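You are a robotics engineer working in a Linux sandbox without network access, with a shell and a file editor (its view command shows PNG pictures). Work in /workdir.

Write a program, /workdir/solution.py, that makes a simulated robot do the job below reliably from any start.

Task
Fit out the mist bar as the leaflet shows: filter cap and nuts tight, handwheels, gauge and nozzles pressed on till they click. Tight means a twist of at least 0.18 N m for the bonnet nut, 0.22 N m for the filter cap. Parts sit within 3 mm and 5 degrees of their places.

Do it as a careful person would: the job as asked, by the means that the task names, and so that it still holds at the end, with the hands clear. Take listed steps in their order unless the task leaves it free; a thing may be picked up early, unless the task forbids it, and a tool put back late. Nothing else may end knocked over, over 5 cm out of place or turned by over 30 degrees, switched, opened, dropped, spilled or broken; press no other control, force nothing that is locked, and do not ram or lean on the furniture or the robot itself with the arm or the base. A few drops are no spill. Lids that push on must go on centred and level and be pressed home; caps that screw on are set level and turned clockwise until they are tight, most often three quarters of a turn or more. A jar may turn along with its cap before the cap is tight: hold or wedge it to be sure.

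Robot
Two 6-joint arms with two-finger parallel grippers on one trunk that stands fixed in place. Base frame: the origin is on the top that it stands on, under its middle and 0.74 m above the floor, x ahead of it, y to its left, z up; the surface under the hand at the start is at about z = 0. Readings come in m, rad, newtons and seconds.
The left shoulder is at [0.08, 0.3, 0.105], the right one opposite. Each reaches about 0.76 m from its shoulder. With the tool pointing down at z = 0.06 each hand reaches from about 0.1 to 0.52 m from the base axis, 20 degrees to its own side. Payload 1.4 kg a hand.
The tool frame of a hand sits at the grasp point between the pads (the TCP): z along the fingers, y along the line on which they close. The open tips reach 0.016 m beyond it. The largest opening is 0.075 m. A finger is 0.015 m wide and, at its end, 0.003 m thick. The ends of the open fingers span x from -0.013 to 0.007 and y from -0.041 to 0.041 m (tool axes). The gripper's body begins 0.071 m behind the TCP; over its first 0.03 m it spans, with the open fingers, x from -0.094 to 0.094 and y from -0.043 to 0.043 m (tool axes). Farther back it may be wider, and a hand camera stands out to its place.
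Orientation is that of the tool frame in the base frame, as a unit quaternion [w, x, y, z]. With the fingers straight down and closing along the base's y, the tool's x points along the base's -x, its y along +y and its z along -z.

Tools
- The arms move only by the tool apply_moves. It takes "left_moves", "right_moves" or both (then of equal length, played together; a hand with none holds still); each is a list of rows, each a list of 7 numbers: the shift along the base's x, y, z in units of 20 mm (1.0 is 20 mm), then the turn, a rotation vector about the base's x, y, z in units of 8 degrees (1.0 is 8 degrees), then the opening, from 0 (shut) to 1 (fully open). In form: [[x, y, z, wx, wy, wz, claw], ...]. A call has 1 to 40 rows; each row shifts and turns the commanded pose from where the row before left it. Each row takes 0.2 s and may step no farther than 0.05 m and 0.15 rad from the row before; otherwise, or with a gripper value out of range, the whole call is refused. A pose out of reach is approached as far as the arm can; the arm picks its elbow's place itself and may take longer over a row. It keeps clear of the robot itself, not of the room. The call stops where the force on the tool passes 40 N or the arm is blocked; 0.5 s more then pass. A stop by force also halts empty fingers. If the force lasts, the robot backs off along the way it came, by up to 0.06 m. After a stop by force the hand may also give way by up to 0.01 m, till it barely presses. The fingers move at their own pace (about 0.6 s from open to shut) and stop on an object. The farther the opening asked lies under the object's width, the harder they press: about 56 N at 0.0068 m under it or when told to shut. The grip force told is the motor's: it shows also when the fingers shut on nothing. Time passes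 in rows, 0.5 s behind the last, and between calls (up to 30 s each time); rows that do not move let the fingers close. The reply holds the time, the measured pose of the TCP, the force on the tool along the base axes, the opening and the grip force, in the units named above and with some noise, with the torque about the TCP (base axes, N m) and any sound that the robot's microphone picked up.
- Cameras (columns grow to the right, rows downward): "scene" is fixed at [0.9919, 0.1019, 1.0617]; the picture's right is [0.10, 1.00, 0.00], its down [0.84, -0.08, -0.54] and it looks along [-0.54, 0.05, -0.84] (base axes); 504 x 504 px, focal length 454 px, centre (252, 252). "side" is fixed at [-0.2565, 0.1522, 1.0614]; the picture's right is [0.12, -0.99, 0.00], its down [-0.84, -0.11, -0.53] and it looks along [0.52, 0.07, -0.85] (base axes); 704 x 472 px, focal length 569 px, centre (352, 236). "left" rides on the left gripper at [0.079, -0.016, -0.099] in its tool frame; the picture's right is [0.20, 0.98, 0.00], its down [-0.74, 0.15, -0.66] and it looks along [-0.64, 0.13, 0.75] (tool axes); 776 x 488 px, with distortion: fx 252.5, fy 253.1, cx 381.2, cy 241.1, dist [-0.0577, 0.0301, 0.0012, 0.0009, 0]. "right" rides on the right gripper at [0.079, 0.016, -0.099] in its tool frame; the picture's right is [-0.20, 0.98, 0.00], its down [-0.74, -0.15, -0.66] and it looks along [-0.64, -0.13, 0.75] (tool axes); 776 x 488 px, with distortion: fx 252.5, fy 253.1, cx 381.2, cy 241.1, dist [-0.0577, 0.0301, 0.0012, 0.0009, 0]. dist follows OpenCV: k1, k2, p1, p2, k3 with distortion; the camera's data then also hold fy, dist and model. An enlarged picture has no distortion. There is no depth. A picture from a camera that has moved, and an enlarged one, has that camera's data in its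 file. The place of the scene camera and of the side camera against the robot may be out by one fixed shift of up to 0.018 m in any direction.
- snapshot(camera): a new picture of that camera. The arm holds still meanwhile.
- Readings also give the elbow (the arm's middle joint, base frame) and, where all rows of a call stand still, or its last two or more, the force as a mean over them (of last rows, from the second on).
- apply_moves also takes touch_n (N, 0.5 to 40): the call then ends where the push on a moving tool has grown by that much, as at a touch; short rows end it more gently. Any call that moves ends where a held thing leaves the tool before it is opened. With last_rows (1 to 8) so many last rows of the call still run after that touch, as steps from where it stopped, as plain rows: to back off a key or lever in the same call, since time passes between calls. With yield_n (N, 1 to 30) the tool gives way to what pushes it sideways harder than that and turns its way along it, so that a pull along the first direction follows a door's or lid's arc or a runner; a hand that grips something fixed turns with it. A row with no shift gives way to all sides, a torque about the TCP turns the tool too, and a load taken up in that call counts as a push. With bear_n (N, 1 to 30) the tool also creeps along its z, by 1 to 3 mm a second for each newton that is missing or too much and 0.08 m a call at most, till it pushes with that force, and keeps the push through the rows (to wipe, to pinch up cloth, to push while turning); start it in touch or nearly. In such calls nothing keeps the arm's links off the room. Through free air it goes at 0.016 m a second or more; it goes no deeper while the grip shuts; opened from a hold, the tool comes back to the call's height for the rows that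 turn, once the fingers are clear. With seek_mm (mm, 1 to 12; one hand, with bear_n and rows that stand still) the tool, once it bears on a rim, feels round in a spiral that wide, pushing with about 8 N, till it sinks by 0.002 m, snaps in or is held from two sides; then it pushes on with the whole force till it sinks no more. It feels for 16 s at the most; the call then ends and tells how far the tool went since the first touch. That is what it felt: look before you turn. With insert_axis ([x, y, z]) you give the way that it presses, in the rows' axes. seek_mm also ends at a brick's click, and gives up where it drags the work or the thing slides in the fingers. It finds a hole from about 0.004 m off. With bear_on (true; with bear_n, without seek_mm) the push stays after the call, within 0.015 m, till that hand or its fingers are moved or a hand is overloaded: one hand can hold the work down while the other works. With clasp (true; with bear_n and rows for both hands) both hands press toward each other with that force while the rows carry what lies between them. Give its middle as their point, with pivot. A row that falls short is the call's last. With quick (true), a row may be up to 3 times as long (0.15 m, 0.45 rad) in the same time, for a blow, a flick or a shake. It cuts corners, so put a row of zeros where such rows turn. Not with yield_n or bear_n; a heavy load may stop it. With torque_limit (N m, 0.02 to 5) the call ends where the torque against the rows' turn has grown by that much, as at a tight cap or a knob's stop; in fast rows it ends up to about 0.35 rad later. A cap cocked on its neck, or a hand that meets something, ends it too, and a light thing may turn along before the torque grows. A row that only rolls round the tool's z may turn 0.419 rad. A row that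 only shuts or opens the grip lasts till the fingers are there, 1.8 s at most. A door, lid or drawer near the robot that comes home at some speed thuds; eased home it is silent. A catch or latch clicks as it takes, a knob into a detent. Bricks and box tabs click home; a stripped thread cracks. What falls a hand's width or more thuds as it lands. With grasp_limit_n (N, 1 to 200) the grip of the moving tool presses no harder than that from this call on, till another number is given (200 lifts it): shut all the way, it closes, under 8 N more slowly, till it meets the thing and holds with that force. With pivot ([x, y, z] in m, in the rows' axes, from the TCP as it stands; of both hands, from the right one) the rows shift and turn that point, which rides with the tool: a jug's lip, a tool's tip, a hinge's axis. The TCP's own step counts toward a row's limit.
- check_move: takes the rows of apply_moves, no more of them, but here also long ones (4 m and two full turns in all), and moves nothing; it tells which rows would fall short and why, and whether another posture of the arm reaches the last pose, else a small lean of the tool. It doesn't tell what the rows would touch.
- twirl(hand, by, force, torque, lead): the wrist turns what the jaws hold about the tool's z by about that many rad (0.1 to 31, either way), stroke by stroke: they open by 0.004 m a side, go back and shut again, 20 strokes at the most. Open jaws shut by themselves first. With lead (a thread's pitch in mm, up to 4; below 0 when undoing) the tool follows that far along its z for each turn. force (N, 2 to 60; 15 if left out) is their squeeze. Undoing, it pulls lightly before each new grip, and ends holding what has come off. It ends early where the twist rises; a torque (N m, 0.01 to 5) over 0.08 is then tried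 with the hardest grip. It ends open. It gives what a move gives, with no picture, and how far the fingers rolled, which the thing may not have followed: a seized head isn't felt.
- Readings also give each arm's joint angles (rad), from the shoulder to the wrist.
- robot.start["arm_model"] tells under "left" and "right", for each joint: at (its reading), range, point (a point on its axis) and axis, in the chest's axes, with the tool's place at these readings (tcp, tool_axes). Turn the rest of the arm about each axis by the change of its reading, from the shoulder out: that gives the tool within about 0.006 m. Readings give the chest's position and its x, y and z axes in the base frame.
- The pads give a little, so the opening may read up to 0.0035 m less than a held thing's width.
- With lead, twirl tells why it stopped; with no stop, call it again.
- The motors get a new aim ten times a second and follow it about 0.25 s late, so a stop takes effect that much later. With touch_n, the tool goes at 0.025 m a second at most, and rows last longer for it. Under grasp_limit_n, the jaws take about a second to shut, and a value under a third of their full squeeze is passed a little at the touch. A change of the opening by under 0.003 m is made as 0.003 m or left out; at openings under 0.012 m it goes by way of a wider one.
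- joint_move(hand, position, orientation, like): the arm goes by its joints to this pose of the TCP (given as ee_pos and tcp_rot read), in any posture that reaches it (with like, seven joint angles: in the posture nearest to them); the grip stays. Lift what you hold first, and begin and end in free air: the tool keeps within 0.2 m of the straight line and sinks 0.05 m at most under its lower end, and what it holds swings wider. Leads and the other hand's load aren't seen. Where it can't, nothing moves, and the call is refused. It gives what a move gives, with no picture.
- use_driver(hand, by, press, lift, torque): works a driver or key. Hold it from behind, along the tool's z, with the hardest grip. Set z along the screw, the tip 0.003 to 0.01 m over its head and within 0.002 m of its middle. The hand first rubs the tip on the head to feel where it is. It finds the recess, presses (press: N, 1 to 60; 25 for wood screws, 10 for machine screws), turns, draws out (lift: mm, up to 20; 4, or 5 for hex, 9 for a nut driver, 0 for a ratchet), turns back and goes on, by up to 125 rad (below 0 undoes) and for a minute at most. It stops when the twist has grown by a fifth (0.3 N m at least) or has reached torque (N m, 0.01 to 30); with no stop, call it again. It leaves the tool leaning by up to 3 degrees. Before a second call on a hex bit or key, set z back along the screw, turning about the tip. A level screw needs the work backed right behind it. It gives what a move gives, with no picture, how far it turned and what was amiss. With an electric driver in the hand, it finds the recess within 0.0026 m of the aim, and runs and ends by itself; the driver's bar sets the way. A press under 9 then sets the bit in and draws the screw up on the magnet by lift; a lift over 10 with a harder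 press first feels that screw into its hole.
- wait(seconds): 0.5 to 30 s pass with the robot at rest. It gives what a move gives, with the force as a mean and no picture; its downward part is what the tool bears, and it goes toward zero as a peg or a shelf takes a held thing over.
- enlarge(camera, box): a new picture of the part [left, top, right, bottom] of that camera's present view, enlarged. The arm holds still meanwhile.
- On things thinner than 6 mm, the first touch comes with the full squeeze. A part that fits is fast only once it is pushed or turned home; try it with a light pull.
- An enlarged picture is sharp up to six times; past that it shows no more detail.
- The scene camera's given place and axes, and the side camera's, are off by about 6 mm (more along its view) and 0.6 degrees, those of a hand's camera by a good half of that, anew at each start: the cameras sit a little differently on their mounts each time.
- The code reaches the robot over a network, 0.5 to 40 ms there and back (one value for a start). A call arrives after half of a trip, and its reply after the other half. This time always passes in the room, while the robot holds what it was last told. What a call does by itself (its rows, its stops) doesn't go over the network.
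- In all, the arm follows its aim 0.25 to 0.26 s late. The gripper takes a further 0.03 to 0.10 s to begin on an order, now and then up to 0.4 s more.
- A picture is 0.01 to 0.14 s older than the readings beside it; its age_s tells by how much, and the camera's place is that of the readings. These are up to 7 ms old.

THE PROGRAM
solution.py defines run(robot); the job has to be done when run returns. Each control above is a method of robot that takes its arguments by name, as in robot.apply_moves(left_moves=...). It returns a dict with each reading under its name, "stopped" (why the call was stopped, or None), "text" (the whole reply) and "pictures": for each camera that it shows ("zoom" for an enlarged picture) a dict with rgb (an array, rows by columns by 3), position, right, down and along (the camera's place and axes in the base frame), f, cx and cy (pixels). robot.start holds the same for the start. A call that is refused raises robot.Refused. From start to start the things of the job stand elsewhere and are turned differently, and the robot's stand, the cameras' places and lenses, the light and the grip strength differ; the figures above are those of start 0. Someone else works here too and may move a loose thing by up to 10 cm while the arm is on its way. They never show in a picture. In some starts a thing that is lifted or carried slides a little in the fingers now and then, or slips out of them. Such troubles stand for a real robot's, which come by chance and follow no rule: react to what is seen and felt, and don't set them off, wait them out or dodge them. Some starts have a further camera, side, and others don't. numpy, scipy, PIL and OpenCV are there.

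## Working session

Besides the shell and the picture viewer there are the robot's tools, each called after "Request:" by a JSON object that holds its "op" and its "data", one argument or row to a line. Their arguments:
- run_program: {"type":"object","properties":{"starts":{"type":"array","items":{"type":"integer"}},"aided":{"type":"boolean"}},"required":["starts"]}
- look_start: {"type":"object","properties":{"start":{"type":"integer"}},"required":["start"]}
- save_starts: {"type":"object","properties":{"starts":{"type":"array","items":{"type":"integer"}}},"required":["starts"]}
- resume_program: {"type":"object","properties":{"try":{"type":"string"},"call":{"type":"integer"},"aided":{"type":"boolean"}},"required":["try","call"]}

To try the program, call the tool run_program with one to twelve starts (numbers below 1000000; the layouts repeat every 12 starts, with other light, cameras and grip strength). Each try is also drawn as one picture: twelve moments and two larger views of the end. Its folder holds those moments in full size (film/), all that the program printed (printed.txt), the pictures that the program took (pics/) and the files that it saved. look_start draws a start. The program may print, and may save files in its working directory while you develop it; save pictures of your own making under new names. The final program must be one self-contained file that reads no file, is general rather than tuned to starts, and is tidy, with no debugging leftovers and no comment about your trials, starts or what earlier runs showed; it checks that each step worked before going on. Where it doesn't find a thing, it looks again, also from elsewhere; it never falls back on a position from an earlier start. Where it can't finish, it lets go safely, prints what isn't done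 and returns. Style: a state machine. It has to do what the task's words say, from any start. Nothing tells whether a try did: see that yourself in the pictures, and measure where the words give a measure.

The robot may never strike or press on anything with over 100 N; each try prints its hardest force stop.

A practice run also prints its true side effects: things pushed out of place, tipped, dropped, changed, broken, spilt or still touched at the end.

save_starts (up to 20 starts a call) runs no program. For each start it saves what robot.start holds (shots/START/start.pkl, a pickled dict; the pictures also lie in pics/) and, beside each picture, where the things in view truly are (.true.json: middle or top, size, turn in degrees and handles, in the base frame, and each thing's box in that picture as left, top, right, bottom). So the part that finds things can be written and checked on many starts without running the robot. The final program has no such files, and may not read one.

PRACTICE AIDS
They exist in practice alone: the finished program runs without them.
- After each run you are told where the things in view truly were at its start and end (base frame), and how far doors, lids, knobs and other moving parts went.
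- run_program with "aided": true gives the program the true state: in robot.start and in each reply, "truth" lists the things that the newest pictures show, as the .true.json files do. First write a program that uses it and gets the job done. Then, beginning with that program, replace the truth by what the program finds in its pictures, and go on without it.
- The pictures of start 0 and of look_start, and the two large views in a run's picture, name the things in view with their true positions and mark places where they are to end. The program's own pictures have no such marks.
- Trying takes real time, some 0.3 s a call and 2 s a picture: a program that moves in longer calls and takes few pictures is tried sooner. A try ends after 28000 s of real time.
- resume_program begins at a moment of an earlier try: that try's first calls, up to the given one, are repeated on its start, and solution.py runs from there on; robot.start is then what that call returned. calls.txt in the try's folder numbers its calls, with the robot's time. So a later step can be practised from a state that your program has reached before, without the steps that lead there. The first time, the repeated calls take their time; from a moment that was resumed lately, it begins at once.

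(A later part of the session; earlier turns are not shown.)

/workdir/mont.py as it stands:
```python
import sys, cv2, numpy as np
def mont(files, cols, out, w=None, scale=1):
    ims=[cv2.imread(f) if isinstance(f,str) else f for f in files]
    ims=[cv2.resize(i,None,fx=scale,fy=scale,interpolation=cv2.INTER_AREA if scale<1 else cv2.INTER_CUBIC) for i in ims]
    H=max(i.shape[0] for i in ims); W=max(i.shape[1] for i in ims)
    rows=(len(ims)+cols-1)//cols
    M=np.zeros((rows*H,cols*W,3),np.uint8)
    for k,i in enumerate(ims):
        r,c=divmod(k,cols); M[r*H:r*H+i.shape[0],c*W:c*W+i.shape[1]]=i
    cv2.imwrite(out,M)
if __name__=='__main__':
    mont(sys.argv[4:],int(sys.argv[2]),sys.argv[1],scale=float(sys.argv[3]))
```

```bash
cd /workdir && cat src/h_find.py
```

```text
# ---------------------------------------------------------------- what is where

CELLS = np.array(list(itertools.product(np.arange(-0.6, 0.72, 0.025), np.arange(-0.37, 0.31, 0.025), [0.01])))
NECK = STEPS[1][0]
ON_NECK = np.array([NECK.pose] + [
    NECK.pose @ frame(rot_z(spin * DEG)) @ frame(rot_y(tilt * DEG), np.array([aside, 0, height]) * MM)
    for spin, tilt, aside, height in itertools.product(range(0, 360, 20), range(0, 37, 9), (0, 3, 7), range(0, 29, 4))
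    if height > 0.4 * tilt and aside < 0.3 * height])


class Thing:
    """A loose thing, where it was last seen, and how far off that may be."""

    def __init__(self, kind, pose, sightings=0):
        self.kind, self.solids, self.pose = kind, kind.solids, pose
        self.blur, self.sightings, self.absences = 0.01, sightings, 0
        self.level = self.middle[2]

    @property
    def middle(self):
        return carry(self.pose, self.kind.middle)

    @property
    def lying(self):
        return abs(self.pose[2, 2]) < 0.7

    @property
    def askew(self):
        return angle_between(self.righted()[:3, 2], self.pose[:3, 2]) > 2.5 * DEG

    def righted(self):
        """Its pose, tilted about its middle to the nearest of the ways in which it rests on a level top."""
        axis = self.pose[:3, 2]
        rest = min(self.kind.rests, key=lambda rest: abs(rest[2, 2] - axis[2]))
        turn = turn_onto(axis, np.r_[axis[:2] / (norm(axis[:2]) + 1e-9) * rest[0, 2], rest[2, 2]])
        return frame(turn, self.middle) @ shifted(self.pose, -self.middle)


class Scene:
    """The arms, the bar with what has been fitted to it, and the loose things."""

    def __init__(self, robot):
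        self.calibration = Calibration()
        self.arms = [Arm(robot, side, self.calibration) for side in SIDES]
        self.loose, self.fitted, self.astray = [], [], set()
        self.unseen = np.ones(len(CELLS))
        self.floor = 0.1

    @property
    def bar(self):
        return self.calibration.bar()

    def all_of(self, kind):
        return [thing for thing in self.loose if thing.kind is kind]

    def spare(self, kind):
        """How many more of a kind are known than there should be."""
        return sum(thing.kind is kind for thing in self.loose + self.fitted) - kind.count

    def other(self, arm):
        return self.arms[arm is self.arms[0]]

    def look(self, arm, points=None, margin=0.01, closest=6, slip=None):
        """A picture from a hand. `slip` is how far the arm's readings are known to be off in this posture."""
        view = arm.look(points, margin, closest)
        view.other_joints = self.other(arm).joints
        if slip is not None:
            view.pose, view.slip = inverse(slip) @ view.pose, slip
        return view

    def robot_in(self, view):
        """The robot's own bodies as they stood when a picture was taken."""
        arm, other = view.arm, self.other(view.arm)
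        tool = view.pose @ inverse(arm.camera_in_tool())
        bodies = [Body(fingers(view.gap) + PALM, tool), Body(STAND, np.eye(4))]
        for side, joints in ((arm.side, arm.true(view.reading)), (other.side, view.other_joints)):
            links = link_poses(side, joints)
            bodies += [Body(ARM_FOOT, frame(None, shoulder(side) * [1, 1, 0]))] + [Body(solids, links[i]) for i, solids in LIMBS]
        bodies.append(Body(fingers(OPEN) + PALM + WRIST, links[-1]))
        return bodies + ([Body(arm.held.solids, tool @ arm.held.in_tool)] if arm.held else [])

    def fixed(self, bar):
        return [Body(BAR + HOSE + WALL, bar)] + [Body(thing.solids, bar @ thing.pose) for thing in self.fitted]

    def see_fingers(self, view):
        """Learns the camera's mount from the fingers in a picture."""
        def seen(state):
            return view.pose @ inverse(view.arm.camera_in_tool(state))

        def guess(pose, reach):
            line, doubt = unit(pose[:3, 3] - view.pose[:3, 3]), doubt_about(view.pose, pose, 4 * MM, 6 * MM)
            fits = [Fit(view, Body(solids, shifted(pose, line * by * reach)), palm, doubt, reach) for by in (0, -0.35, 0.35, -0.7, 0.7)]
            return max(fits, key=lambda fit: fit.match).pose

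        solids, palm = fingers(view.gap), [Body(PALM, seen(None))]
        return self.calibration.learn(view, solids, seen, palm, doubt_of(0.3 * MM, 0.25 * DEG), guess, 0.56)

    def spot_bar(self, views):
        """Finds the bar by its row of coloured sockets."""
        best, found = 0.0, None
        for view in views:
            backdrop = Backdrop(view, self.robot_in(view))
            blue, orange = ([view.on_level(pixel, 0.045)[0] for pixel, _, _ in backdrop.spots(HUES.index(hue), 2.5 * MM)]
                            for hue in ("blue", "orange"))
            for a, b, end in itertools.product(blue, orange, (0, 3)):
                if abs(norm(a - b) - 0.07) < 0.018:
                    along = (b - a) * (1 if end == 0 else -1)
                    pose = frame(rot_z(math.atan2(along[1], along[0])), a * [1, 1, 0]) @ inverse(at_mm(*NOZZLES_AT[end][0]))
                    pose = backdrop.slide(BAR_SKIN, pose, 0.015, 5 * DEG, (0.07, 0.03, 0))
                    (gain,), (agree,), (seen,) = backdrop.rate(BAR_SKIN, pose[None])
                    if agree > 0.3 and seen > 0.5 and gain * agree > best:
                        best, found = gain * agree, pose
        if found is not None:
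            self.calibration.state[:3] = *found[:2, 3], math.atan2(found[1, 0], found[0, 0])
        return found is not None

    def spot_leaflet(self, views):
        """Looks for the leaflet behind the bar, where all views show a white sheet."""
        backdrops, eyes = [Backdrop(view, self.robot_in(view) + self.fixed(self.bar)) for view in views], [[view.pose[:3, 3]] for view in views]
        place, steps = np.array([0.05, 0.19, 0]), np.array(list(itertools.product(range(-3, 4), range(-2, 3), range(-2, 3))))
        for size in (1, 0.5, 0.2, 0.08):
            places = place + size * steps * [0.05, 0.025, 5 * DEG]
            poses = self.bar @ frames(turns(2, places[:, 2]), places * [1, 1, 0])
            _, agree, seen = np.swapaxes([backdrop.rate(LEAFLET.skin, poses) for backdrop in backdrops], 0, 1)
            far = np.linalg.norm(eyes - (poses @ np.r_[LEAFLET.middle, 1])[:, :3], axis=-1)
            best = np.argmax((agree * seen * (far.mean(1, keepdims=True) / far) ** 2).sum(0))
            place = places[best]
        if (agree * seen)[:, best].sum() > 0.65 * max(seen[:, best].sum(), 2):
            self.admit(Thing(LEAFLET, poses[best], 1))

    def see_bar(self, view):
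        """Learns from the bar in a picture, and shifts the view so that it agrees with the bar's pose."""
        def seen(state):
            return view.pose @ inverse(view.arm.camera(view.reading, state)) @ self.calibration.bar(state)

        def guess(pose, reach):
            return pose if reach < 6 * MM else Backdrop(view, others).slide(BAR_SKIN, pose, 3 * reach, 4 * DEG, (0.05, 0.03, 0))

        view.pose = view.arm.camera(view.reading)
        others = self.robot_in(view) + self.fixed(self.bar)[1:] + [Body(HOSE, self.bar)] + self.loose
        noise = doubt_about(view.pose, self.bar, 0.5 * MM, 0.17 * DEG) + doubt_of(0.3 * MM, 0.08 * DEG)
        fit = self.calibration.learn(view, BAR, seen, others, noise, guess)
        view.pose = view.arm.camera(view.reading) if fit is None else self.bar @ inverse(fit.pose) @ view.pose
        view.slip = view.arm.camera(view.reading) @ inverse(view.pose)
        slopes = self.calibration.slopes(seen)[3:]
        view.waver = 0.002 + (fit is None) * 0.002 + math.sqrt(np.trace(slopes @ self.calibration.doubt @ slopes.T))
        return fit

    def gap_to_props(self, kind, pose):
        """How far a part is from the bar and the other things on which it may lean."""
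        props = [Body(BAR + HOSE, self.bar)] + [thing for thing in self.loose if thing.kind in FIXTURES]
        return clearance(placed(pose, part_balls(kind)), [obstacle for prop in props for obstacle in obstacles_of(prop)])

    def measure(self, view, thing, others, sag=0.0):
        """Fits a resting thing to a view: as lying level or, where it may lean on something and that fits better, as tilted.
        Unless the camera's height is in doubt by some sag, it is slid along the line of sight to what it rests on."""
        kind, sight = thing.kind, thing.middle - view.pose[:3, 3]
        down, reach = (not sag) * sight / max(-sight[2], 0.5 * norm(sight)), 2 * MM + 3 * norm(sight) / view.f
        if kind in FIXTURES:
            doubt = doubt_of([0.01, 0.01, MM], np.array([0.3, 0.3, 6]) * DEG)
        else:
            doubt = doubt_of([5 * MM, 5 * MM, sag or MM], np.array([0.4, 0.4, 10 if thing.lying else 0.4]) * DEG)
        level = shifted(thing.righted(), (-UP if sag else down) * (thing.middle[2] - thing.level))
        fit = Fit(view, Body(thing.solids, level), others, doubt, reach, thing.righted())
        fit.pose = shifted(fit.pose, down * (carry(fit.pose, kind.middle)[2] - thing.level))
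        if kind in PARTS and (thing.askew or thing.lying and self.gap_to_props(kind, thing.pose) < 3 * MM + sag):
            leaning = Fit(view, thing, others, doubt_of(np.array([5, 5, 4]) * MM, np.array([8, 8, 10]) * DEG), reach)
            if leaning.match > fit.match + 0.07:
                fit, lowest = leaning, carry(leaning.pose, kind.skin.points)[:, 2].min()
                fit.pose = shifted(fit.pose, down * lowest * (lowest < 9 * MM))
        sound = fit.match > 0.4 and fit.points > 6
        if sound:
            thing.pose, thing.blur = fit.pose, blur_at(view, thing)
        return fit.match * sound

    def find_again(self, view, thing):
        """Measures a thing from near, about where it is expected, level or else propped up, and tells whether it is there.
        What it seems to lie too high or too low is put down to the arm, and the view is shifted by that."""
        kind, before = thing.kind, thing.pose
        others = self.robot_in(view) + self.fixed(self.bar) + self.beside(thing)
        backdrop, best, middle = Backdrop(view, others), (0.8, before, thing.blur), frame(None, thing.middle)
        turn = 6 * DEG * thing.lying

        def guesses():
            yield before, 1.45
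            yield backdrop.slide(kind.skin, before, 0.012, turn, kind.middle), 1.35
            for tilt in (0.3 * DEG, 12 * DEG):
                for pose in backdrop.likely(kind.skin, before, doubt_about(middle, before, [0.01, 0.01, 0.005], [tilt, tilt, turn + tilt])):
                    yield pose, 1.25
            yield backdrop.slide(kind.skin, before, 0.035, 2 * turn, kind.middle), 0

        for thing.pose, enough in guesses():
            match = self.measure(view, thing, others, 4 * MM) and self.measure(view, thing, others, 4 * MM)
            _, (agree,), (seen,) = backdrop.rate(kind.skin, thing.pose[None])
            note('again', kind.name, enough, match, agree, (thing.pose - before)[:3, 3] * 1e3)  #D
            credible = seen > 0.3 and (match or abs(thing.middle[2] - middle[2, 3]) < MM and not (kind is GAUGE and before[2, 2] > 0.7))
            score = (max(match, 0.15) + agree - 0.2 * thing.askew * (not thing.lying)) * bool(credible)
            best = max(best, (score, thing.pose, thing.blur), key=lambda found: found[0])
            if best[0] > enough:
                break
        found, thing.pose, thing.blur = best[0] > 0.8, *best[1:]
        lowest = carry(thing.pose, kind.skin.points)[:, 2].min()
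        rise = np.clip(-lowest * (lowest < 9 * MM) if thing.askew else thing.level - thing.middle[2], -0.012, 0.012) * UP
        thing.pose, view.pose, view.slip = shifted(thing.pose, rise), shifted(view.pose, rise), view.slip @ frame(None, -rise)
        thing.sightings += found
        return found

    def miss(self, place, reach=0.13):
        """Notes that something may lie unseen near a place."""
        self.unseen[np.linalg.norm(carry(self.bar, CELLS)[:, :2] - place[:2], axis=1) < reach] = 4

    def see_seat(self, view, seat):
        """Shifts a view so that it agrees with the post of a seat and with what stands on it. Tells whether that worked."""
        def here(pose):
            return norm(pose[:2, 3] - seat.pose[:2, 3]) < 5 * MM and pose[2, 2] > 0.9

        solids = [solid for solid in BAR if isinstance(solid, Lathe) and here(solid.pose)]
        others = [Body([solid for solid in BAR + HOSE + WALL if solid not in solids], self.bar)] + self.robot_in(view) + self.loose
        others += [Body(thing.solids, self.bar @ thing.pose) for thing in self.fitted if not here(thing.pose)]
        solids += [thing.solids[0].moved(thing.pose) for thing in self.fitted if here(thing.pose)]
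        mouth = self.bar @ shifted(seat.pose, (seat.entry - seat.home) * UP)
        fit = Fit(view, Body(solids, self.bar), others, doubt_about(mouth, self.bar, 1.2 * MM, 0.3 * DEG), 4 * MM)
        note('seat', round(fit.match, 2), round(fit.points), (carry(inverse(mouth) @ fit.pose @ inverse(self.bar), mouth[:3, 3])) * 1e3)  #D
        shot(view, 'seat', [Body(solids, fit.pose)], others)  #D
        if fit.match > 0.35 and fit.points > 15:
            view.pose = self.bar @ inverse(fit.pose) @ view.pose
            view.slip = view.arm.camera(view.reading) @ inverse(view.pose)
        return fit.match > 0.35 and fit.points > 15

    def see_held(self, view, slant):
        """Fits the held part, which may be out of line with the pads by about a slant, to a view. Tells whether that worked,
        or else whether its hues plainly show it to be where it was."""
        arm, held = view.arm, view.arm.held
        tool = view.pose @ inverse(arm.camera_in_tool())
        others = self.robot_in(view)[:-1] + self.fixed(self.bar) + self.loose
        pose, pinch = tool @ held.in_tool, tool @ frame(None, (0, 0, 0.009))
        fits = [Fit(view, Body(held.solids, pose), others, doubt_about(pinch, pose, np.array([1.5, 0.5, 1.5]) * MM, np.array([1, 4, 1]) * DEG), 3 * MM)]
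        plain = False
        if fits[0].match < 0.6:
            backdrop, doubt = Backdrop(view, others), doubt_about(pinch, pose, np.array([6, 0.7, 6]) * MM, [slant, 14 * DEG, slant])
            fits += [Fit(view, Body(held.solids, pose), others, doubt, 4 * MM, guess) for guess in backdrop.likely(held.kind.skin, pose, doubt)]
            agrees = backdrop.rate(held.kind.skin, np.array([fit.pose for fit in fits] + [pose]))[1]
            for fit, agree in zip(fits, agrees):
                fit.match *= agrees.max() < 0.75 or agree > agrees.max() - 0.15
            plain = agrees[-1] > 0.9
        fit = max(fits, key=lambda fit: (fit.match + 0.1 * (fit is fits[0])) * fit.points ** 0.3)
        note('held', fits.index(fit) + 1, round(fit.match, 2), round(fit.points), step_between(held.in_tool, inverse(tool) @ fit.pose) * 1e3, plain)  #D
        shot(view, 'held', [Body(held.solids, fit.pose)], others)  #D
        sound = fit.match > 0.45 and fit.points > 15
        if sound:
            apart = step_between(fits[0].pose, fit.pose)
            held.in_tool = inverse(tool) @ (fit if apart @ fit.knowledge @ apart > 15 ** 2 else fits[0]).pose
        return sound or plain

    def see_fitted(self, view, thing):
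        """Measures a part that has been let go on its seat. Tells whether it is there."""
        others = self.robot_in(view) + self.fixed(self.bar)
        fits = []
        for pose, tilt in ((shifted(thing.pose, higher * MM * UP), 1 + higher / 2) for higher in (0, 6, 14)):
            fits.append(Fit(view, Body(thing.solids, pose), others, doubt_of(np.array([0.8, 0.8, 4]) * MM, tilt * DEG), 4 * MM))
            note('fitted', tilt, fits[-1].match, fits[-1].points, step_between(thing.pose, fits[-1].pose) * 1e3)  #D
            if fits[-1].match > 0.7:
                break
        fit = max(fits, key=lambda fit: fit.match * fit.points ** 0.3)
        shot(view, 'fitted', [Body(thing.solids, fit.pose)], others)  #D
        if fit.match > 0.45 and fit.points > 12:
            thing.pose = fit.pose
        return thing.pose is fit.pose

    def see_on_neck(self, view, ring):
        """Measures the ring on the neck, be it down, cocked or perched on the screen. Tells whether it is there."""
        others = self.robot_in(view) + self.fixed(self.bar)
        backdrop, poses, found = Backdrop(view, others), self.bar @ ON_NECK, []
        doubt = doubt_of(np.array([1.5, 1.5, 2]) * MM, np.array([5, 5, 0.1]) * DEG)
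        for pose in poses[np.argsort(-backdrop.rate(RING.skin, poses)[0])[:4]]:
            fit = Fit(view, Body(RING.solids, backdrop.likely(RING.skin, pose, doubt)[0]), others, doubt, 2 * MM)
            (gain,), (agree,), (seen,) = backdrop.rate(RING.skin, fit.pose[None])
            note('neck', round(fit.match, 2), round(fit.points), 'gain', gain / backdrop.area(RING.skin, fit.pose), agree, seen, (fit.pose - poses[0])[:3, 3] * 1e3, fit.pose[:2, 2] / DEG)  #D
            if fit.match > 0.3 and fit.points > 12 and agree > 0.3:
                found.append((gain * (1 + fit.match), fit.pose))
        if found:
            ring.pose = max(found, key=lambda pair: pair[0])[1]
            shot(view, 'fitted', [Body(RING.solids, ring.pose)], others)  #D
        return bool(found)

    def notice(self, view, groups=(FIXTURES, PARTS), sure=None):
        """Follows up the known loose things in a picture, but for one that is sure, and looks for new ones."""
        fixed = self.robot_in(view) + self.fixed(self.bar)
        backdrop = Backdrop(view, fixed)
        for kinds in groups:
            known = [thing for thing in self.loose if thing.kind in kinds]
            for thing in sorted(known, key=lambda thing: norm(thing.middle - view.pose[:3, 3])):
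                if thing is sure or self.follow_up(backdrop, thing, fixed):
                    backdrop.add(thing, thing.kind)
                else:
                    self.loose.remove(thing)
                    self.miss(thing.middle, 0.13 * (thing.sightings > 1))
            for hue in dict.fromkeys(kind.hue for kind in kinds):
                self.discover(backdrop, hue, [kind for kind in kinds if hue in self.marks(kind)], fixed)
        for twins in itertools.combinations(list(self.loose), 2):
            if twins[0].kind is twins[1].kind and norm(twins[0].middle - twins[1].middle) < 8 * MM and set(twins) <= set(self.loose):
                self.loose.remove(twins[twins[1] is not sure])
        for rack, ring in itertools.product(self.all_of(SMALL_RACK), self.all_of(RING)):
            if carry(inverse(rack.pose), ring.middle)[0] < 0 and ring.pose[2, 3] > 0.9 * PEG_STEP:
                rack.pose = rack.pose @ frame(rot_z(math.pi))
        if PARTS in groups:
            self.cover(backdrop)

    def cover(self, backdrop):
        """Notes which places of the table a picture has shown."""
        view, cells = backdrop.view, carry(self.bar, CELLS)
        sight = sight_of(view, cells, view.zoom)
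        pixels = np.where(sight[:, None] > 0, view.project(cells)[0], 0).astype(int) // backdrop.GRAIN
        bare = backdrop.paint[pixels[:, 1], pixels[:, 0]] == PAINT["table"]
        near = np.linalg.norm(cells - view.pose[:3, 3], axis=1) < backdrop.far[pixels[:, 1], pixels[:, 0]] + 0.03
        self.unseen *= 1 - sight * np.where(bare, 0.9, np.where(near, 0.7, 0.15))
        view.open_cells = (sight > 0) & bare

    def beside(self, thing):
        return [other for other in self.loose if other is not thing and norm(other.middle - thing.middle) < other.kind.reach + thing.kind.reach + 0.08]

    def follow_up(self, backdrop, thing, fixed):
        """Tells whether a thing may still be where it was, and takes its pose from this picture if that is the better one."""
        view, kind = backdrop.view, thing.kind
        blur = blur_at(view, thing)
        _, (agree,), (seen,) = backdrop.rate(kind.skin, thing.pose[None])
        if seen < 0.45 or blur > 0.008:
            return True
        pose = thing.pose
        if agree < 0.8:
            pose = backdrop.slide(kind.skin, pose, 1.5 * (thing.blur + blur), 5 * DEG * (thing.lying or kind in FIXTURES), kind.middle)
            agree = backdrop.rate(kind.skin, pose[None])[1][0]
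        if agree < (0.6 if kind in FIXTURES else 0.25):
            proven = thing.sightings > 1
            return seen < 0.7 or blur > max((2.5 - proven) * thing.blur, 0.004) or proven and agree > (0.2 if kind in FIXTURES else -0.1)
        thing.sightings += 1
        if blur < 1.1 * thing.blur and seen > 0.6:
            before, thing.pose = thing.pose, pose
            if not self.measure(view, thing, fixed + self.beside(thing)):
                thing.pose = before
        return True

    def marks(self, kind):
        """The hues by which a kind is spotted. A gauge that has fallen over may show only its brass stem."""
        return [kind.hue] + [CARTRIDGE.hue] * (kind is GAUGE and kind in self.astray)

    def discover(self, backdrop, hue, kinds, fixed):
        """Tries some kinds on each spot of a hue that nothing known explains."""
        view, tried = backdrop.view, []
        for _ in range(12):
            spots = [spot for spot in backdrop.spots(hue, 0.3 * min(kind.spot for kind in kinds))
                     if all(norm(spot[0] - pixel) > 4 for pixel in tried) and on_top(self.bar, spot[2])]
            if not spots:
                return
            pixel, size, place = max(spots, key=lambda spot: spot[1])
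            tried.append(pixel)
            guesses = [self.guess(backdrop, kind, rest, level, hue, pixel) for kind in kinds if 0.3 < size / kind.spot < 7
                       for rest, level in self.ways_to_rest(kind, place)]
            for _, thing in sorted(filter(None, guesses), key=lambda guess: -guess[0])[:2]:
                if self.measure(view, thing, fixed + self.beside(thing)) and self.admit(thing):
                    backdrop.add(thing, thing.kind)
                    break

    def level_at(self, place):
        """The height of the table, the plate or the rack under a place."""
        tops = obstacles_of(Body(BAR[:1], self.bar)) + [obstacles_of(rack)[0] for rack in self.loose if rack.kind in RACKS]
        return max([2 * top.half[2] for top in tops if top.distance(np.array([[*place[:2], top.pose[2, 3]]]))[0] < 0], default=0.0)

    def ways_to_rest(self, kind, place):
        """The rests and levels in which a kind is looked for near a place: the unusual ones only if one has gone astray."""
        ways = [(kind.rests[0], PEG_STEP * (kind is RING))]
        if kind in self.astray or kind in (BLUE, ORANGE):
            ways += [(rest, level) for rest in kind.rests for level in {0.0, self.level_at(place)}][kind is not RING:]
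        return ways

    def admit(self, thing):
        """Takes in a new thing unless it would be inside another; of two that clash, one that is missing or seen better stays."""
        def depth_in(body):
            points = carry(thing.pose, thing.kind.skin.points[::3])
            return -min(obstacle.distance(points).min() for obstacle in obstacles_of(body))

        if max(map(depth_in, self.fixed(self.bar))) > 4 * MM + thing.blur:
            return False
        leaflets = [Body(EASEL, leaflet.pose) for leaflet in self.all_of(LEAFLET)]
        if thing.kind in PARTS and any(under(easel, thing.middle) for easel in leaflets):
            return False
        clashes = [other for other in self.beside(thing) if (other.kind in PARTS) == (thing.kind in PARTS) and (
            depth_in(other) > 3 * MM or norm(other.middle - thing.middle) < 0.7 * min(other.kind.reach, thing.kind.reach))]
        rivals = [other for other in clashes if not self.spare(other.kind) > 0 > self.spare(thing.kind)]
        if any(other.blur * (1.2 if other.kind is thing.kind else 0.6) < thing.blur for other in rivals):
            return any(other.kind is thing.kind for other in clashes)
        self.loose = [other for other in self.loose if other not in clashes] + [thing]
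        if thing.kind is LEAFLET:
            self.loose = [other for other in self.loose if other is thing or not under(Body(EASEL, thing.pose), other.middle)]
        return True

    def guess(self, backdrop, kind, rest, level, hue, pixel):
        """The pose in which a kind, resting in one way, best explains a spot, if that is a likely one."""
        view, skin = backdrop.view, kind.skin
        round_ = isinstance(kind, PartKind) and abs(rest[2, 2]) > 0.7
        poses = frames(turns(2, np.arange(0, 360, 360 if round_ else 15) * DEG), [0, 0, level]) @ rest
        keys = np.flatnonzero(LIKENESS[skin.paint, hue] > 0)
        keys = keys[np.linspace(0, len(keys) - 1, 60 if round_ else 16).astype(int)]
        points = skin.points[keys] @ np.swapaxes(poses[:, :3, :3], 1, 2) + poses[:, None, :3, 3]
        shifts = view.on_level(np.tile(pixel, (points[..., 0].size, 1)), points[..., 2].ravel()) - points.reshape(-1, 3)
        poses = frames(np.eye(3), shifts) @ poses.repeat(len(keys), 0)
        pose = poses[np.argmax(backdrop.rate(skin, poses)[0])]
        pose = backdrop.slide(skin, pose, 0.3 * kind.reach, 0 if round_ else 8 * DEG, kind.middle)
        (gain,), (agree,), (seen,) = backdrop.rate(skin, pose[None])
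        thing = Thing(kind, pose)
        if agree < 0.5 or seen < 0.55 or gain < 0.25 * backdrop.area(skin, pose) or blur_at(view, thing) > 0.008:
            return None
        if level not in (0, PEG_STEP) and abs(level - self.level_at(thing.middle)) > 2 * MM:
            return None
        return gain * agree * (1 if rest is kind.rests[0] else 0.85), thing


def on_top(bar, place):
    x, y, _ = carry(inverse(bar), place)
    by_foot = min(clearance(np.r_[place, 0][None], foot_guard(side)) for side in SIDES) < 0.012
    return -0.7 < x < 0.8 and -0.42 < y < 0.33 and place[2] < 0.03 and not by_foot


def under(body, place):
    return obstacles_of(body)[0].distance(place[None])[0] < 0


def blur_at(view, thing):
    """How far off a thing's place may be when it is taken from this view."""
    toward = view.pose[:3, 3] - thing.middle
    return 0.4 * MM + norm(toward) * (0.5 * view.waver + 0.001 + 0.7 / view.f) / max(unit(toward)[2], 0.2) ** 0.7


def sight_of(view, cells, zoom=1.0):
    """How well (0 to 1) a view shows each of some places on the table."""
    pixels, depth = view.project(cells)
    toward = view.pose[:3, 3] - cells
    return (view.shows(pixels, 20) & (depth > 0.03)) * np.clip(toward[:, 2] / (toward ** 2).sum(1) * zoom ** 0.7 / 2.2, 0, 1) ** 2


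def past_fingers(view, points):
    """Which points a whole picture from the hand shows above or beside the fingers."""
    pixels, depth = view.project(points)
    across, down = np.abs(pixels[:, 0] / view.width - 0.5), pixels[:, 1] / view.height
    return view.shows(pixels, 20) & (depth > 0.03) & ((down < 0.4) | (across > 0.3))
```

```bash
cd /workdir && ls runs/058_start84 | grep -v pkl | head -20; sed -n 1,8p runs/058_start84/log.txt | cut -c1-200; grep -a -n -i "blue" runs/058_start84/log.txt | cut -c1-220 | head -40; cat dev/pv.py; cat dev/t113.py
```

```text
calls.txt
film
film.png
log.txt
pics
printed.txt
s0076_pick.jpg
s0085_held.jpg
s0088_held.jpg
s0088_seat.jpg
s0090_held.jpg
s0090_seat.jpg
s0111_fitted.jpg
s0111_seat.jpg
s0118_pick.jpg
s0120_pick.jpg
s0135_pick.jpg
s0139_pick.jpg
s0153_held.jpg
s0156_held.jpg
0 t0 > look_round
42 t105 bar views ['l', 'l', 'l', 'l', 'l', 'l', 'l', 'r', 'r', 'r', 'r', 'r', 'r'] of 14
71 t201 known 11 [('ring rack', 0), ('sealing ring', 0), ('bonnet nut', 5)]
71 t201 > choose
71 t201 > rescue
71 t201 > choose
71 t201 > rescue
71 t201 > choose
1293:1294 t2285 MOVE blue nozzle [189.4 44.5 9.1] left tilt -60 h [0. 0. 65.3] skew 0 cost 4.66 table [240.1 164.9 0. ]
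1296:1299 t2303 again blue nozzle 1.45 0.609 0.61 [-2.6 1.4 -0.5]
1297:1299 t2303 again blue nozzle 1.35 0.609 0.61 [-2.6 1.4 -0.5]
1298:1299 t2303 again blue nozzle 1.25 0.608 0.621 [-2.5 1.4 -0.5]
1299:1299 t2303 again blue nozzle 1.25 0.608 0.621 [-2.7 1.3 -0.6]
1300:1299 t2303 again blue nozzle 1.25 0.611 0.61 [-2.6 1.4 -0.5]
1301:1299 t2303 again blue nozzle 1.25 0.623 0.627 [-2.7 1.3 -0.6]
1318:1320 t2337 again blue nozzle 1.45 0 -0.755 [0. 0. 0.]
1319:1320 t2337 again blue nozzle 1.35 0 -0.262 [-22.4 -6.7 0. ]
1320:1320 t2337 again blue nozzle 1.25 0 -1 [-18.5 20.4 -2.5]
1321:1320 t2337 again blue nozzle 1.25 0 -0.96 [-12.3 21.1 -3.7]
1322:1320 t2337 again blue nozzle 1.25 0 -0.962 [-5.9 21.4 -5.6]
1323:1320 t2337 again blue nozzle 1.25 0 -1 [8.6 25.3 -5. ]
1324:1320 t2337 again blue nozzle 1.25 0 -0.968 [-12.9 32.4 -0.2]
1325:1320 t2337 again blue nozzle 1.25 0 -0.165 [-13.2 -9. -10.9]
1326:1320 t2337 again blue nozzle 0 0 0 [-35. 26.2 0. ]
1330:1325 t2342 MOVE blue nozzle [204. 158.3 9.1] left tilt 52.5 h [0. 0. 65.3] skew 0 cost 8.33 seat [0. 66. 35.3]
1333:1330 t2352 again blue nozzle 1.45 0.86 0.881 [-1.4 -1.2 2.2]
1396:1384 t2434 INSPECT blue nozzle felt True seen True [-0.7 -1.4 0.9] [0.3 0.7] TRUE [1. 3.] z[ 35. 116.] yaw -101.0 tilt 2
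1398:1384 t2434 FITTED blue nozzle
1552:1532 t2696 MOVE blue nozzle [353. -327.9 9.1] right tilt 67.5 h [0. 0. 65.3] skew 0 cost 4.85 table [309.3 -401.1 0. ]
1555:1537 t2710 again blue nozzle 1.45 0.9 0.836 [-2.1 -3.2 -2.9]
1557:1539 t2712 again blue nozzle 1.45 0.89 0.812 [0.2 0.1 -2.9]
1574:1560 t2742 again blue nozzle 1.45 0 -0.495 [0. 0. 0.]
1575:1560 t2742 again blue nozzle 1.35 0 -0.244 [20.3 -20.3 0. ]
1576:1560 t2742 again blue nozzle 1.25 0 -0.243 [17.5 -18.6 -1.9]
1577:1560 t2742 again blue nozzle 1.25 0 -0.241 [17.8 -17.4 -9. ]
1578:1560 t2742 again blue nozzle 1.25 0 -0.234 [18. -17.9 -1.1]
1579:1560 t2742 again blue nozzle 1.25 0 -0.152 [16.7 -25. -3.1]
1580:1560 t2742 again blue nozzle 1.25 0 -0.222 [7.6 3.9 -15.3]
1581:1560 t2742 again blue nozzle 1.25 0 -0.0636 [9.9 -22.2 -4.7]
1582:1560 t2742 again blue nozzle 0 0 -0.328 [28.5 -47.9 0. ]
1586:1564 t2746 no move for blue nozzle []
1589:1566 t2752 no move for blue nozzle []
1592:1568 t2756 no move for blue nozzle []
1595:1570 t2761 no move for blue nozzle []
1598:1572 t2767 no move for blue nozzle []
1601:1574 t2771 no move for blue nozzle []
1604:1577 t2776 no move for blue nozzle []
1607:1580 t2784 no move for blue nozzle []
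"""Views of a run from its pics/ folder and checkpoints: at(run, n) -> job, view (the picture taken at call n)"""
from t23 import *
import json,re,glob
from mont import mont
def job_at(run,n,after=True):
    fs=sorted(glob.glob(f'/workdir/runs/{run}/c*.pkl')); ns=[int(re.search(r'c(\d+)_',f).group(1)) for f in fs]
    k=min(m for m in ns if m>=n) if after else max(m for m in ns if m<=n)
    return ckpt.load([f for f,m in zip(fs,ns) if m==k][0],Fake)[0]
def pic_near(run,pose):
    best=None
    for f in sorted(glob.glob(f'/workdir/runs/{run}/pics/*_zoom.json')):
        j=json.load(open(f)); d=norm(np.array(j['position'])-pose[:3,3])+.1*norm(np.array(j['along'])-pose[:3,2])
        if best is None or d<best[0]-1e-9: best=(d,f,j)
    return best
def pics_of(run): return sorted(glob.glob(f'/workdir/runs/{run}/pics/*_zoom.png'))
def at(run,n):
    """the checkpoint must be at the same posture as the picture"""
    job=job_at(run,n); arm=job.move.arm; sc=job.scene
    shot_=cv2.resize(cv2.imread(sorted(glob.glob(f'/workdir/runs/{run}/s{n:04d}_*.jpg'))[0]),(97,61),interpolation=cv2.INTER_AREA).astype(float)
    raw=tool_pose(arm.side,arm.read)@arm.mount; c=[]
    for f in pics_of(run):
        j=json.load(open(f[:-3]+'json'))
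        if norm(np.array(j['position'])-raw[:3,3])<.04: c.append((np.abs(cv2.resize(cv2.imread(f),(97,61),interpolation=cv2.INTER_AREA)-shot_).mean(),f,j))
    _,f,j=min(c,key=lambda x:x[0]); j['rgb']=cv2.imread(f)[:,:,::-1]
    v=View(j,arm.camera((arm.read,arm.lag))@(inverse(raw)@picture_pose(j) if norm(np.array(j['position'])-raw[:3,3])>.001 else np.eye(4))); v.arm,v.reading,v.gap,v.zoom=arm,(arm.read,arm.lag),arm.gap,j['f']/253; v.other_joints=sc.other(arm).joints; v.note=str(n)
    return job,v
def draw(v,bodies,others=(),gamma=1.,scale=1,all_=False):
    im=(255*(v.picture['rgb'][:,:,::-1]/255.)**gamma).astype(np.uint8); im=cv2.resize(im,None,fx=scale,fy=scale,interpolation=cv2.INTER_CUBIC)
    for b in bodies:
        px=v.project(contours_of(b,v.pose[:3,3])[0])[0] if all_ else Outline(v,b,list(others),7.0).pixels
        for p in px: cv2.circle(im,tuple(int(x) for x in ((p+.5)*scale-.5)*8),7,(255,0,255),-1,cv2.LINE_AA,3)
    cv2.putText(im,v.note,(4,16),0,.6,(0,0,255),2); return im
def views(run,first,last,job=None):
    """replays the readings from the checkpoint at or before `first`, and yields (call, job, view) for each enlarge up to `last`"""
    fs=sorted(glob.glob(f'/workdir/runs/{run}/c*.pkl')); k,f=max((int(re.search(r'c(\d+)_',f).group(1)),f) for f in fs if int(re.search(r'c(\d+)_',f).group(1))<first or f==fs[0])
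    job=job or ckpt.load(f,Fake)[0]; sc=job.scene
    log=pickle.load(open(f'/workdir/runs/{run}/log.pkl','rb'))['log']
    pics=sorted(glob.glob(f'/workdir/runs/{run}/pics/*_zoom.json'),key=lambda f:int(re.search(r'(\d+)_zoom',f).group(1)))
    zooms=[e['n'] for e in log if e['name']=='enlarge']; pics=dict(zip(zooms[::-1],pics[::-1]))
    for e in log:
        if not k<e['n']<=last: continue
        if e['name'] in('apply_moves','joint_move'):
            side=e['args'].get('hand') or ('left' if 'left_moves' in e['args'] else 'right')
            next(a for a in sc.arms if a.side==side).take(e['r'])
        if e['name']=='enlarge' and e['n']>=first:
            arm=next(a for a in sc.arms if a.side==e['args']['camera']); j=json.load(open(pics[e['n']])); j['rgb']=cv2.imread(pics[e['n']][:-4]+'png')[:,:,::-1].copy()
            v=View(j,arm.camera((arm.read,arm.lag))); box=e['args']['box']
            v.arm,v.reading,v.gap,v.zoom=arm,(arm.read,arm.lag),arm.gap,776/(box[2]-box[0]); v.other_joints=sc.other(arm).joints; v.note=str(e['n'])
            yield e['n'],job,v
from pv import *
job=job_at(sys.argv[1],int(sys.argv[2])); sc=job.scene
print('bar',sc.bar[:3,3].round(3),round(math.atan2(sc.bar[1,0],sc.bar[0,0])/DEG))
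for t in sc.loose: print(t.kind.name,(t.middle*1e3).round(),t.pose[:3,2].round(2),t.sightings,round(t.blur*1e3,1))
```

```bash
cd /workdir && sed -n 1548,1590p runs/058_start84/log.txt | cut -c1-220; python dev/t113.py 058_start84 1564; cat dev/tru.py; python dev/tru.py 058_start84 nozzle | tail -30
```

```text
1532 t2696 INSPECT orange nozzle felt True seen True [-0.3 -1. 1.1] [0.1 0.8] TRUE [0. 2.] z[ 35. 115.] yaw -92.0 tilt 1
1532 t2696 > accept
1532 t2696 FITTED orange nozzle
1532 t2696 > choose
1532 t2696 MOVE blue nozzle [353. -327.9 9.1] right tilt 67.5 h [0. 0. 65.3] skew 0 cost 4.85 table [309.3 -401.1 0. ]
1532 t2696 > approach
1536 t2710 > aim
1537 t2710 again blue nozzle 1.45 0.9 0.836 [-2.1 -3.2 -2.9]
1537 t2710 seen [-2.1 -3.3 -0. ] slip [0. -0. -2.9] arm off [2.4 3.1 1.2 -2.7 -1.5 4.4]
1539 t2712 again blue nozzle 1.45 0.89 0.812 [0.2 0.1 -2.9]
1539 t2712 seen [-2.1 -3.3 -0. ] slip [0. -0. -2.9] arm off [-0.1 1. -0.8 0.3 2.2 3.5]
1539 t2712 > reach
1540 t2715 near [0.1 -0.5 6.5] for 5.47
1544 t2719    dip 5.95 left -0.156 gave 0.0315 calls 3 lead 0.889
1545 t2719 stage [-1. 0.3 -0.2] 33.6 [-382.2 594.9 1588. 1204.1 -303.7 368. ]
1545 t2719 down [-1. 0.3 -0.2] [0.3 1. 0.2]
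1545 t2719 > grasp
1546 t2721 gap 18.8 width 20 force 56.3 [0. 0. 0.1 0.2 -0.3 -0.1]
1548 t2723 held 1 0.82 105 [0.7 1. 0.7 -4.7 -4.5 10.8] False
1548 t2723 sight  
1548 t2723 > bring
1549 t2729 > put_down
1550 t2729 held 1 0.7 90 [-0.2 -0.3 0.7 2.8 -31.1 -5.6] False
1550 t2729 sight  
1555 t2736    dip 14.5 left 9.28 gave 1.83 calls 4 lead 2.47
1556 t2737 put down [-2.9 -3.6 0.3]
1560 t2742 again blue nozzle 1.45 0 -0.495 [0. 0. 0.]
1560 t2742 again blue nozzle 1.35 0 -0.244 [20.3 -20.3 0. ]
1560 t2742 again blue nozzle 1.25 0 -0.243 [17.5 -18.6 -1.9]
1560 t2742 again blue nozzle 1.25 0 -0.241 [17.8 -17.4 -9. ]
1560 t2742 again blue nozzle 1.25 0 -0.234 [18. -17.9 -1.1]
1560 t2742 again blue nozzle 1.25 0 -0.152 [16.7 -25. -3.1]
1560 t2742 again blue nozzle 1.25 0 -0.222 [7.6 3.9 -15.3]
1560 t2742 again blue nozzle 1.25 0 -0.0636 [9.9 -22.2 -4.7]
1560 t2742 again blue nozzle 0 0 -0.328 [28.5 -47.9 0. ]
1560 t2742 > look_back
1560 t2742 NOT THERE
1564 t2746 > choose
1564 t2746 no move for blue nozzle []
1564 t2746 > search
1566 t2752 > choose
1566 t2752 no move for blue nozzle []
1566 t2752 > search
bar [0.466 0.185 0.   ] -135
leaflet [ 552. -109.  135.] [-0.01 -0.    1.  ] 14 2.9
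filter cap [685. 392.  19.] [ 0. -0.  1.] 10 2.2
big rack [ 237. -133.   12.] [0. 0. 1.] 7 2.1
bonnet nut [ 108. -593.    8.] [ 0. -0.  1.] 4 7.1
sealing ring [562. 279.  81.] [-0.1  -0.4   0.91] 49 1.5
ring rack [774. 331.  17.] [ 0. -0.  1.] 5 2.8
"""tru.py RUN_start key : history of the true places of things whose name has key"""
import pickle,sys,numpy as np
L=pickle.load(open(f'/workdir/runs/{sys.argv[1]}/log.pkl','rb')); last={}
for e in [dict(n=0,r=L['start'])]+L['log']:
    T=e['r'].get('truth') or []
    if isinstance(T,dict): T=T.get('things',[])
    for t in T:
        if sys.argv[2] in t['name'] and 'centre' in t:
            c=np.array(t['centre']); k=t['name']
            if k not in last or np.linalg.norm(c-last[k])>float(sys.argv[3] if len(sys.argv)>3 else .02):
                last[k]=c; print(e['n'],k,np.round(c*1e3),t.get('yaw'),t.get('tilt'))
1595 orange mist nozzle [415.  38.  75.] -92.0 1
1595 orange mist nozzle [465.  88.  75.] 169.0 2
1596 orange mist nozzle [415.  38.  75.] -92.0 1
1596 orange mist nozzle [465.  88.  75.] 169.0 2
1597 orange mist nozzle [415.  38.  75.] -92.0 1
1597 orange mist nozzle [465.  88.  75.] 169.0 2
1598 orange mist nozzle [415.  38.  75.] -92.0 1
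1598 orange mist nozzle [465.  88.  75.] 169.0 2
1599 orange mist nozzle [415.  38.  75.] -92.0 1
1599 orange mist nozzle [465.  88.  75.] 169.0 2
1600 orange mist nozzle [415.  38.  75.] -92.0 1
1600 orange mist nozzle [465.  88.  75.] 169.0 2
1601 orange mist nozzle [415.  38.  75.] -92.0 1
1601 orange mist nozzle [465.  88.  75.] 169.0 2
1602 orange mist nozzle [415.  38.  75.] -92.0 1
1602 orange mist nozzle [465.  88.  75.] 169.0 2
1603 orange mist nozzle [415.  38.  75.] -92.0 1
1603 orange mist nozzle [465.  88.  75.] 169.0 2
1604 orange mist nozzle [415.  38.  75.] -92.0 1
1604 orange mist nozzle [465.  88.  75.] 169.0 2
1605 orange mist nozzle [415.  38.  75.] -92.0 1
1605 orange mist nozzle [465.  88.  75.] 169.0 2
1606 orange mist nozzle [415.  38.  75.] -92.0 1
1606 orange mist nozzle [465.  88.  75.] 169.0 2
1607 orange mist nozzle [415.  38.  75.] -92.0 1
1607 orange mist nozzle [465.  88.  75.] 169.0 2
1608 orange mist nozzle [415.  38.  75.] -92.0 1
1608 orange mist nozzle [465.  88.  75.] 169.0 2
1609 orange mist nozzle [415.  38.  75.] -92.0 1
1609 orange mist nozzle [465.  88.  75.] 169.0 2
```

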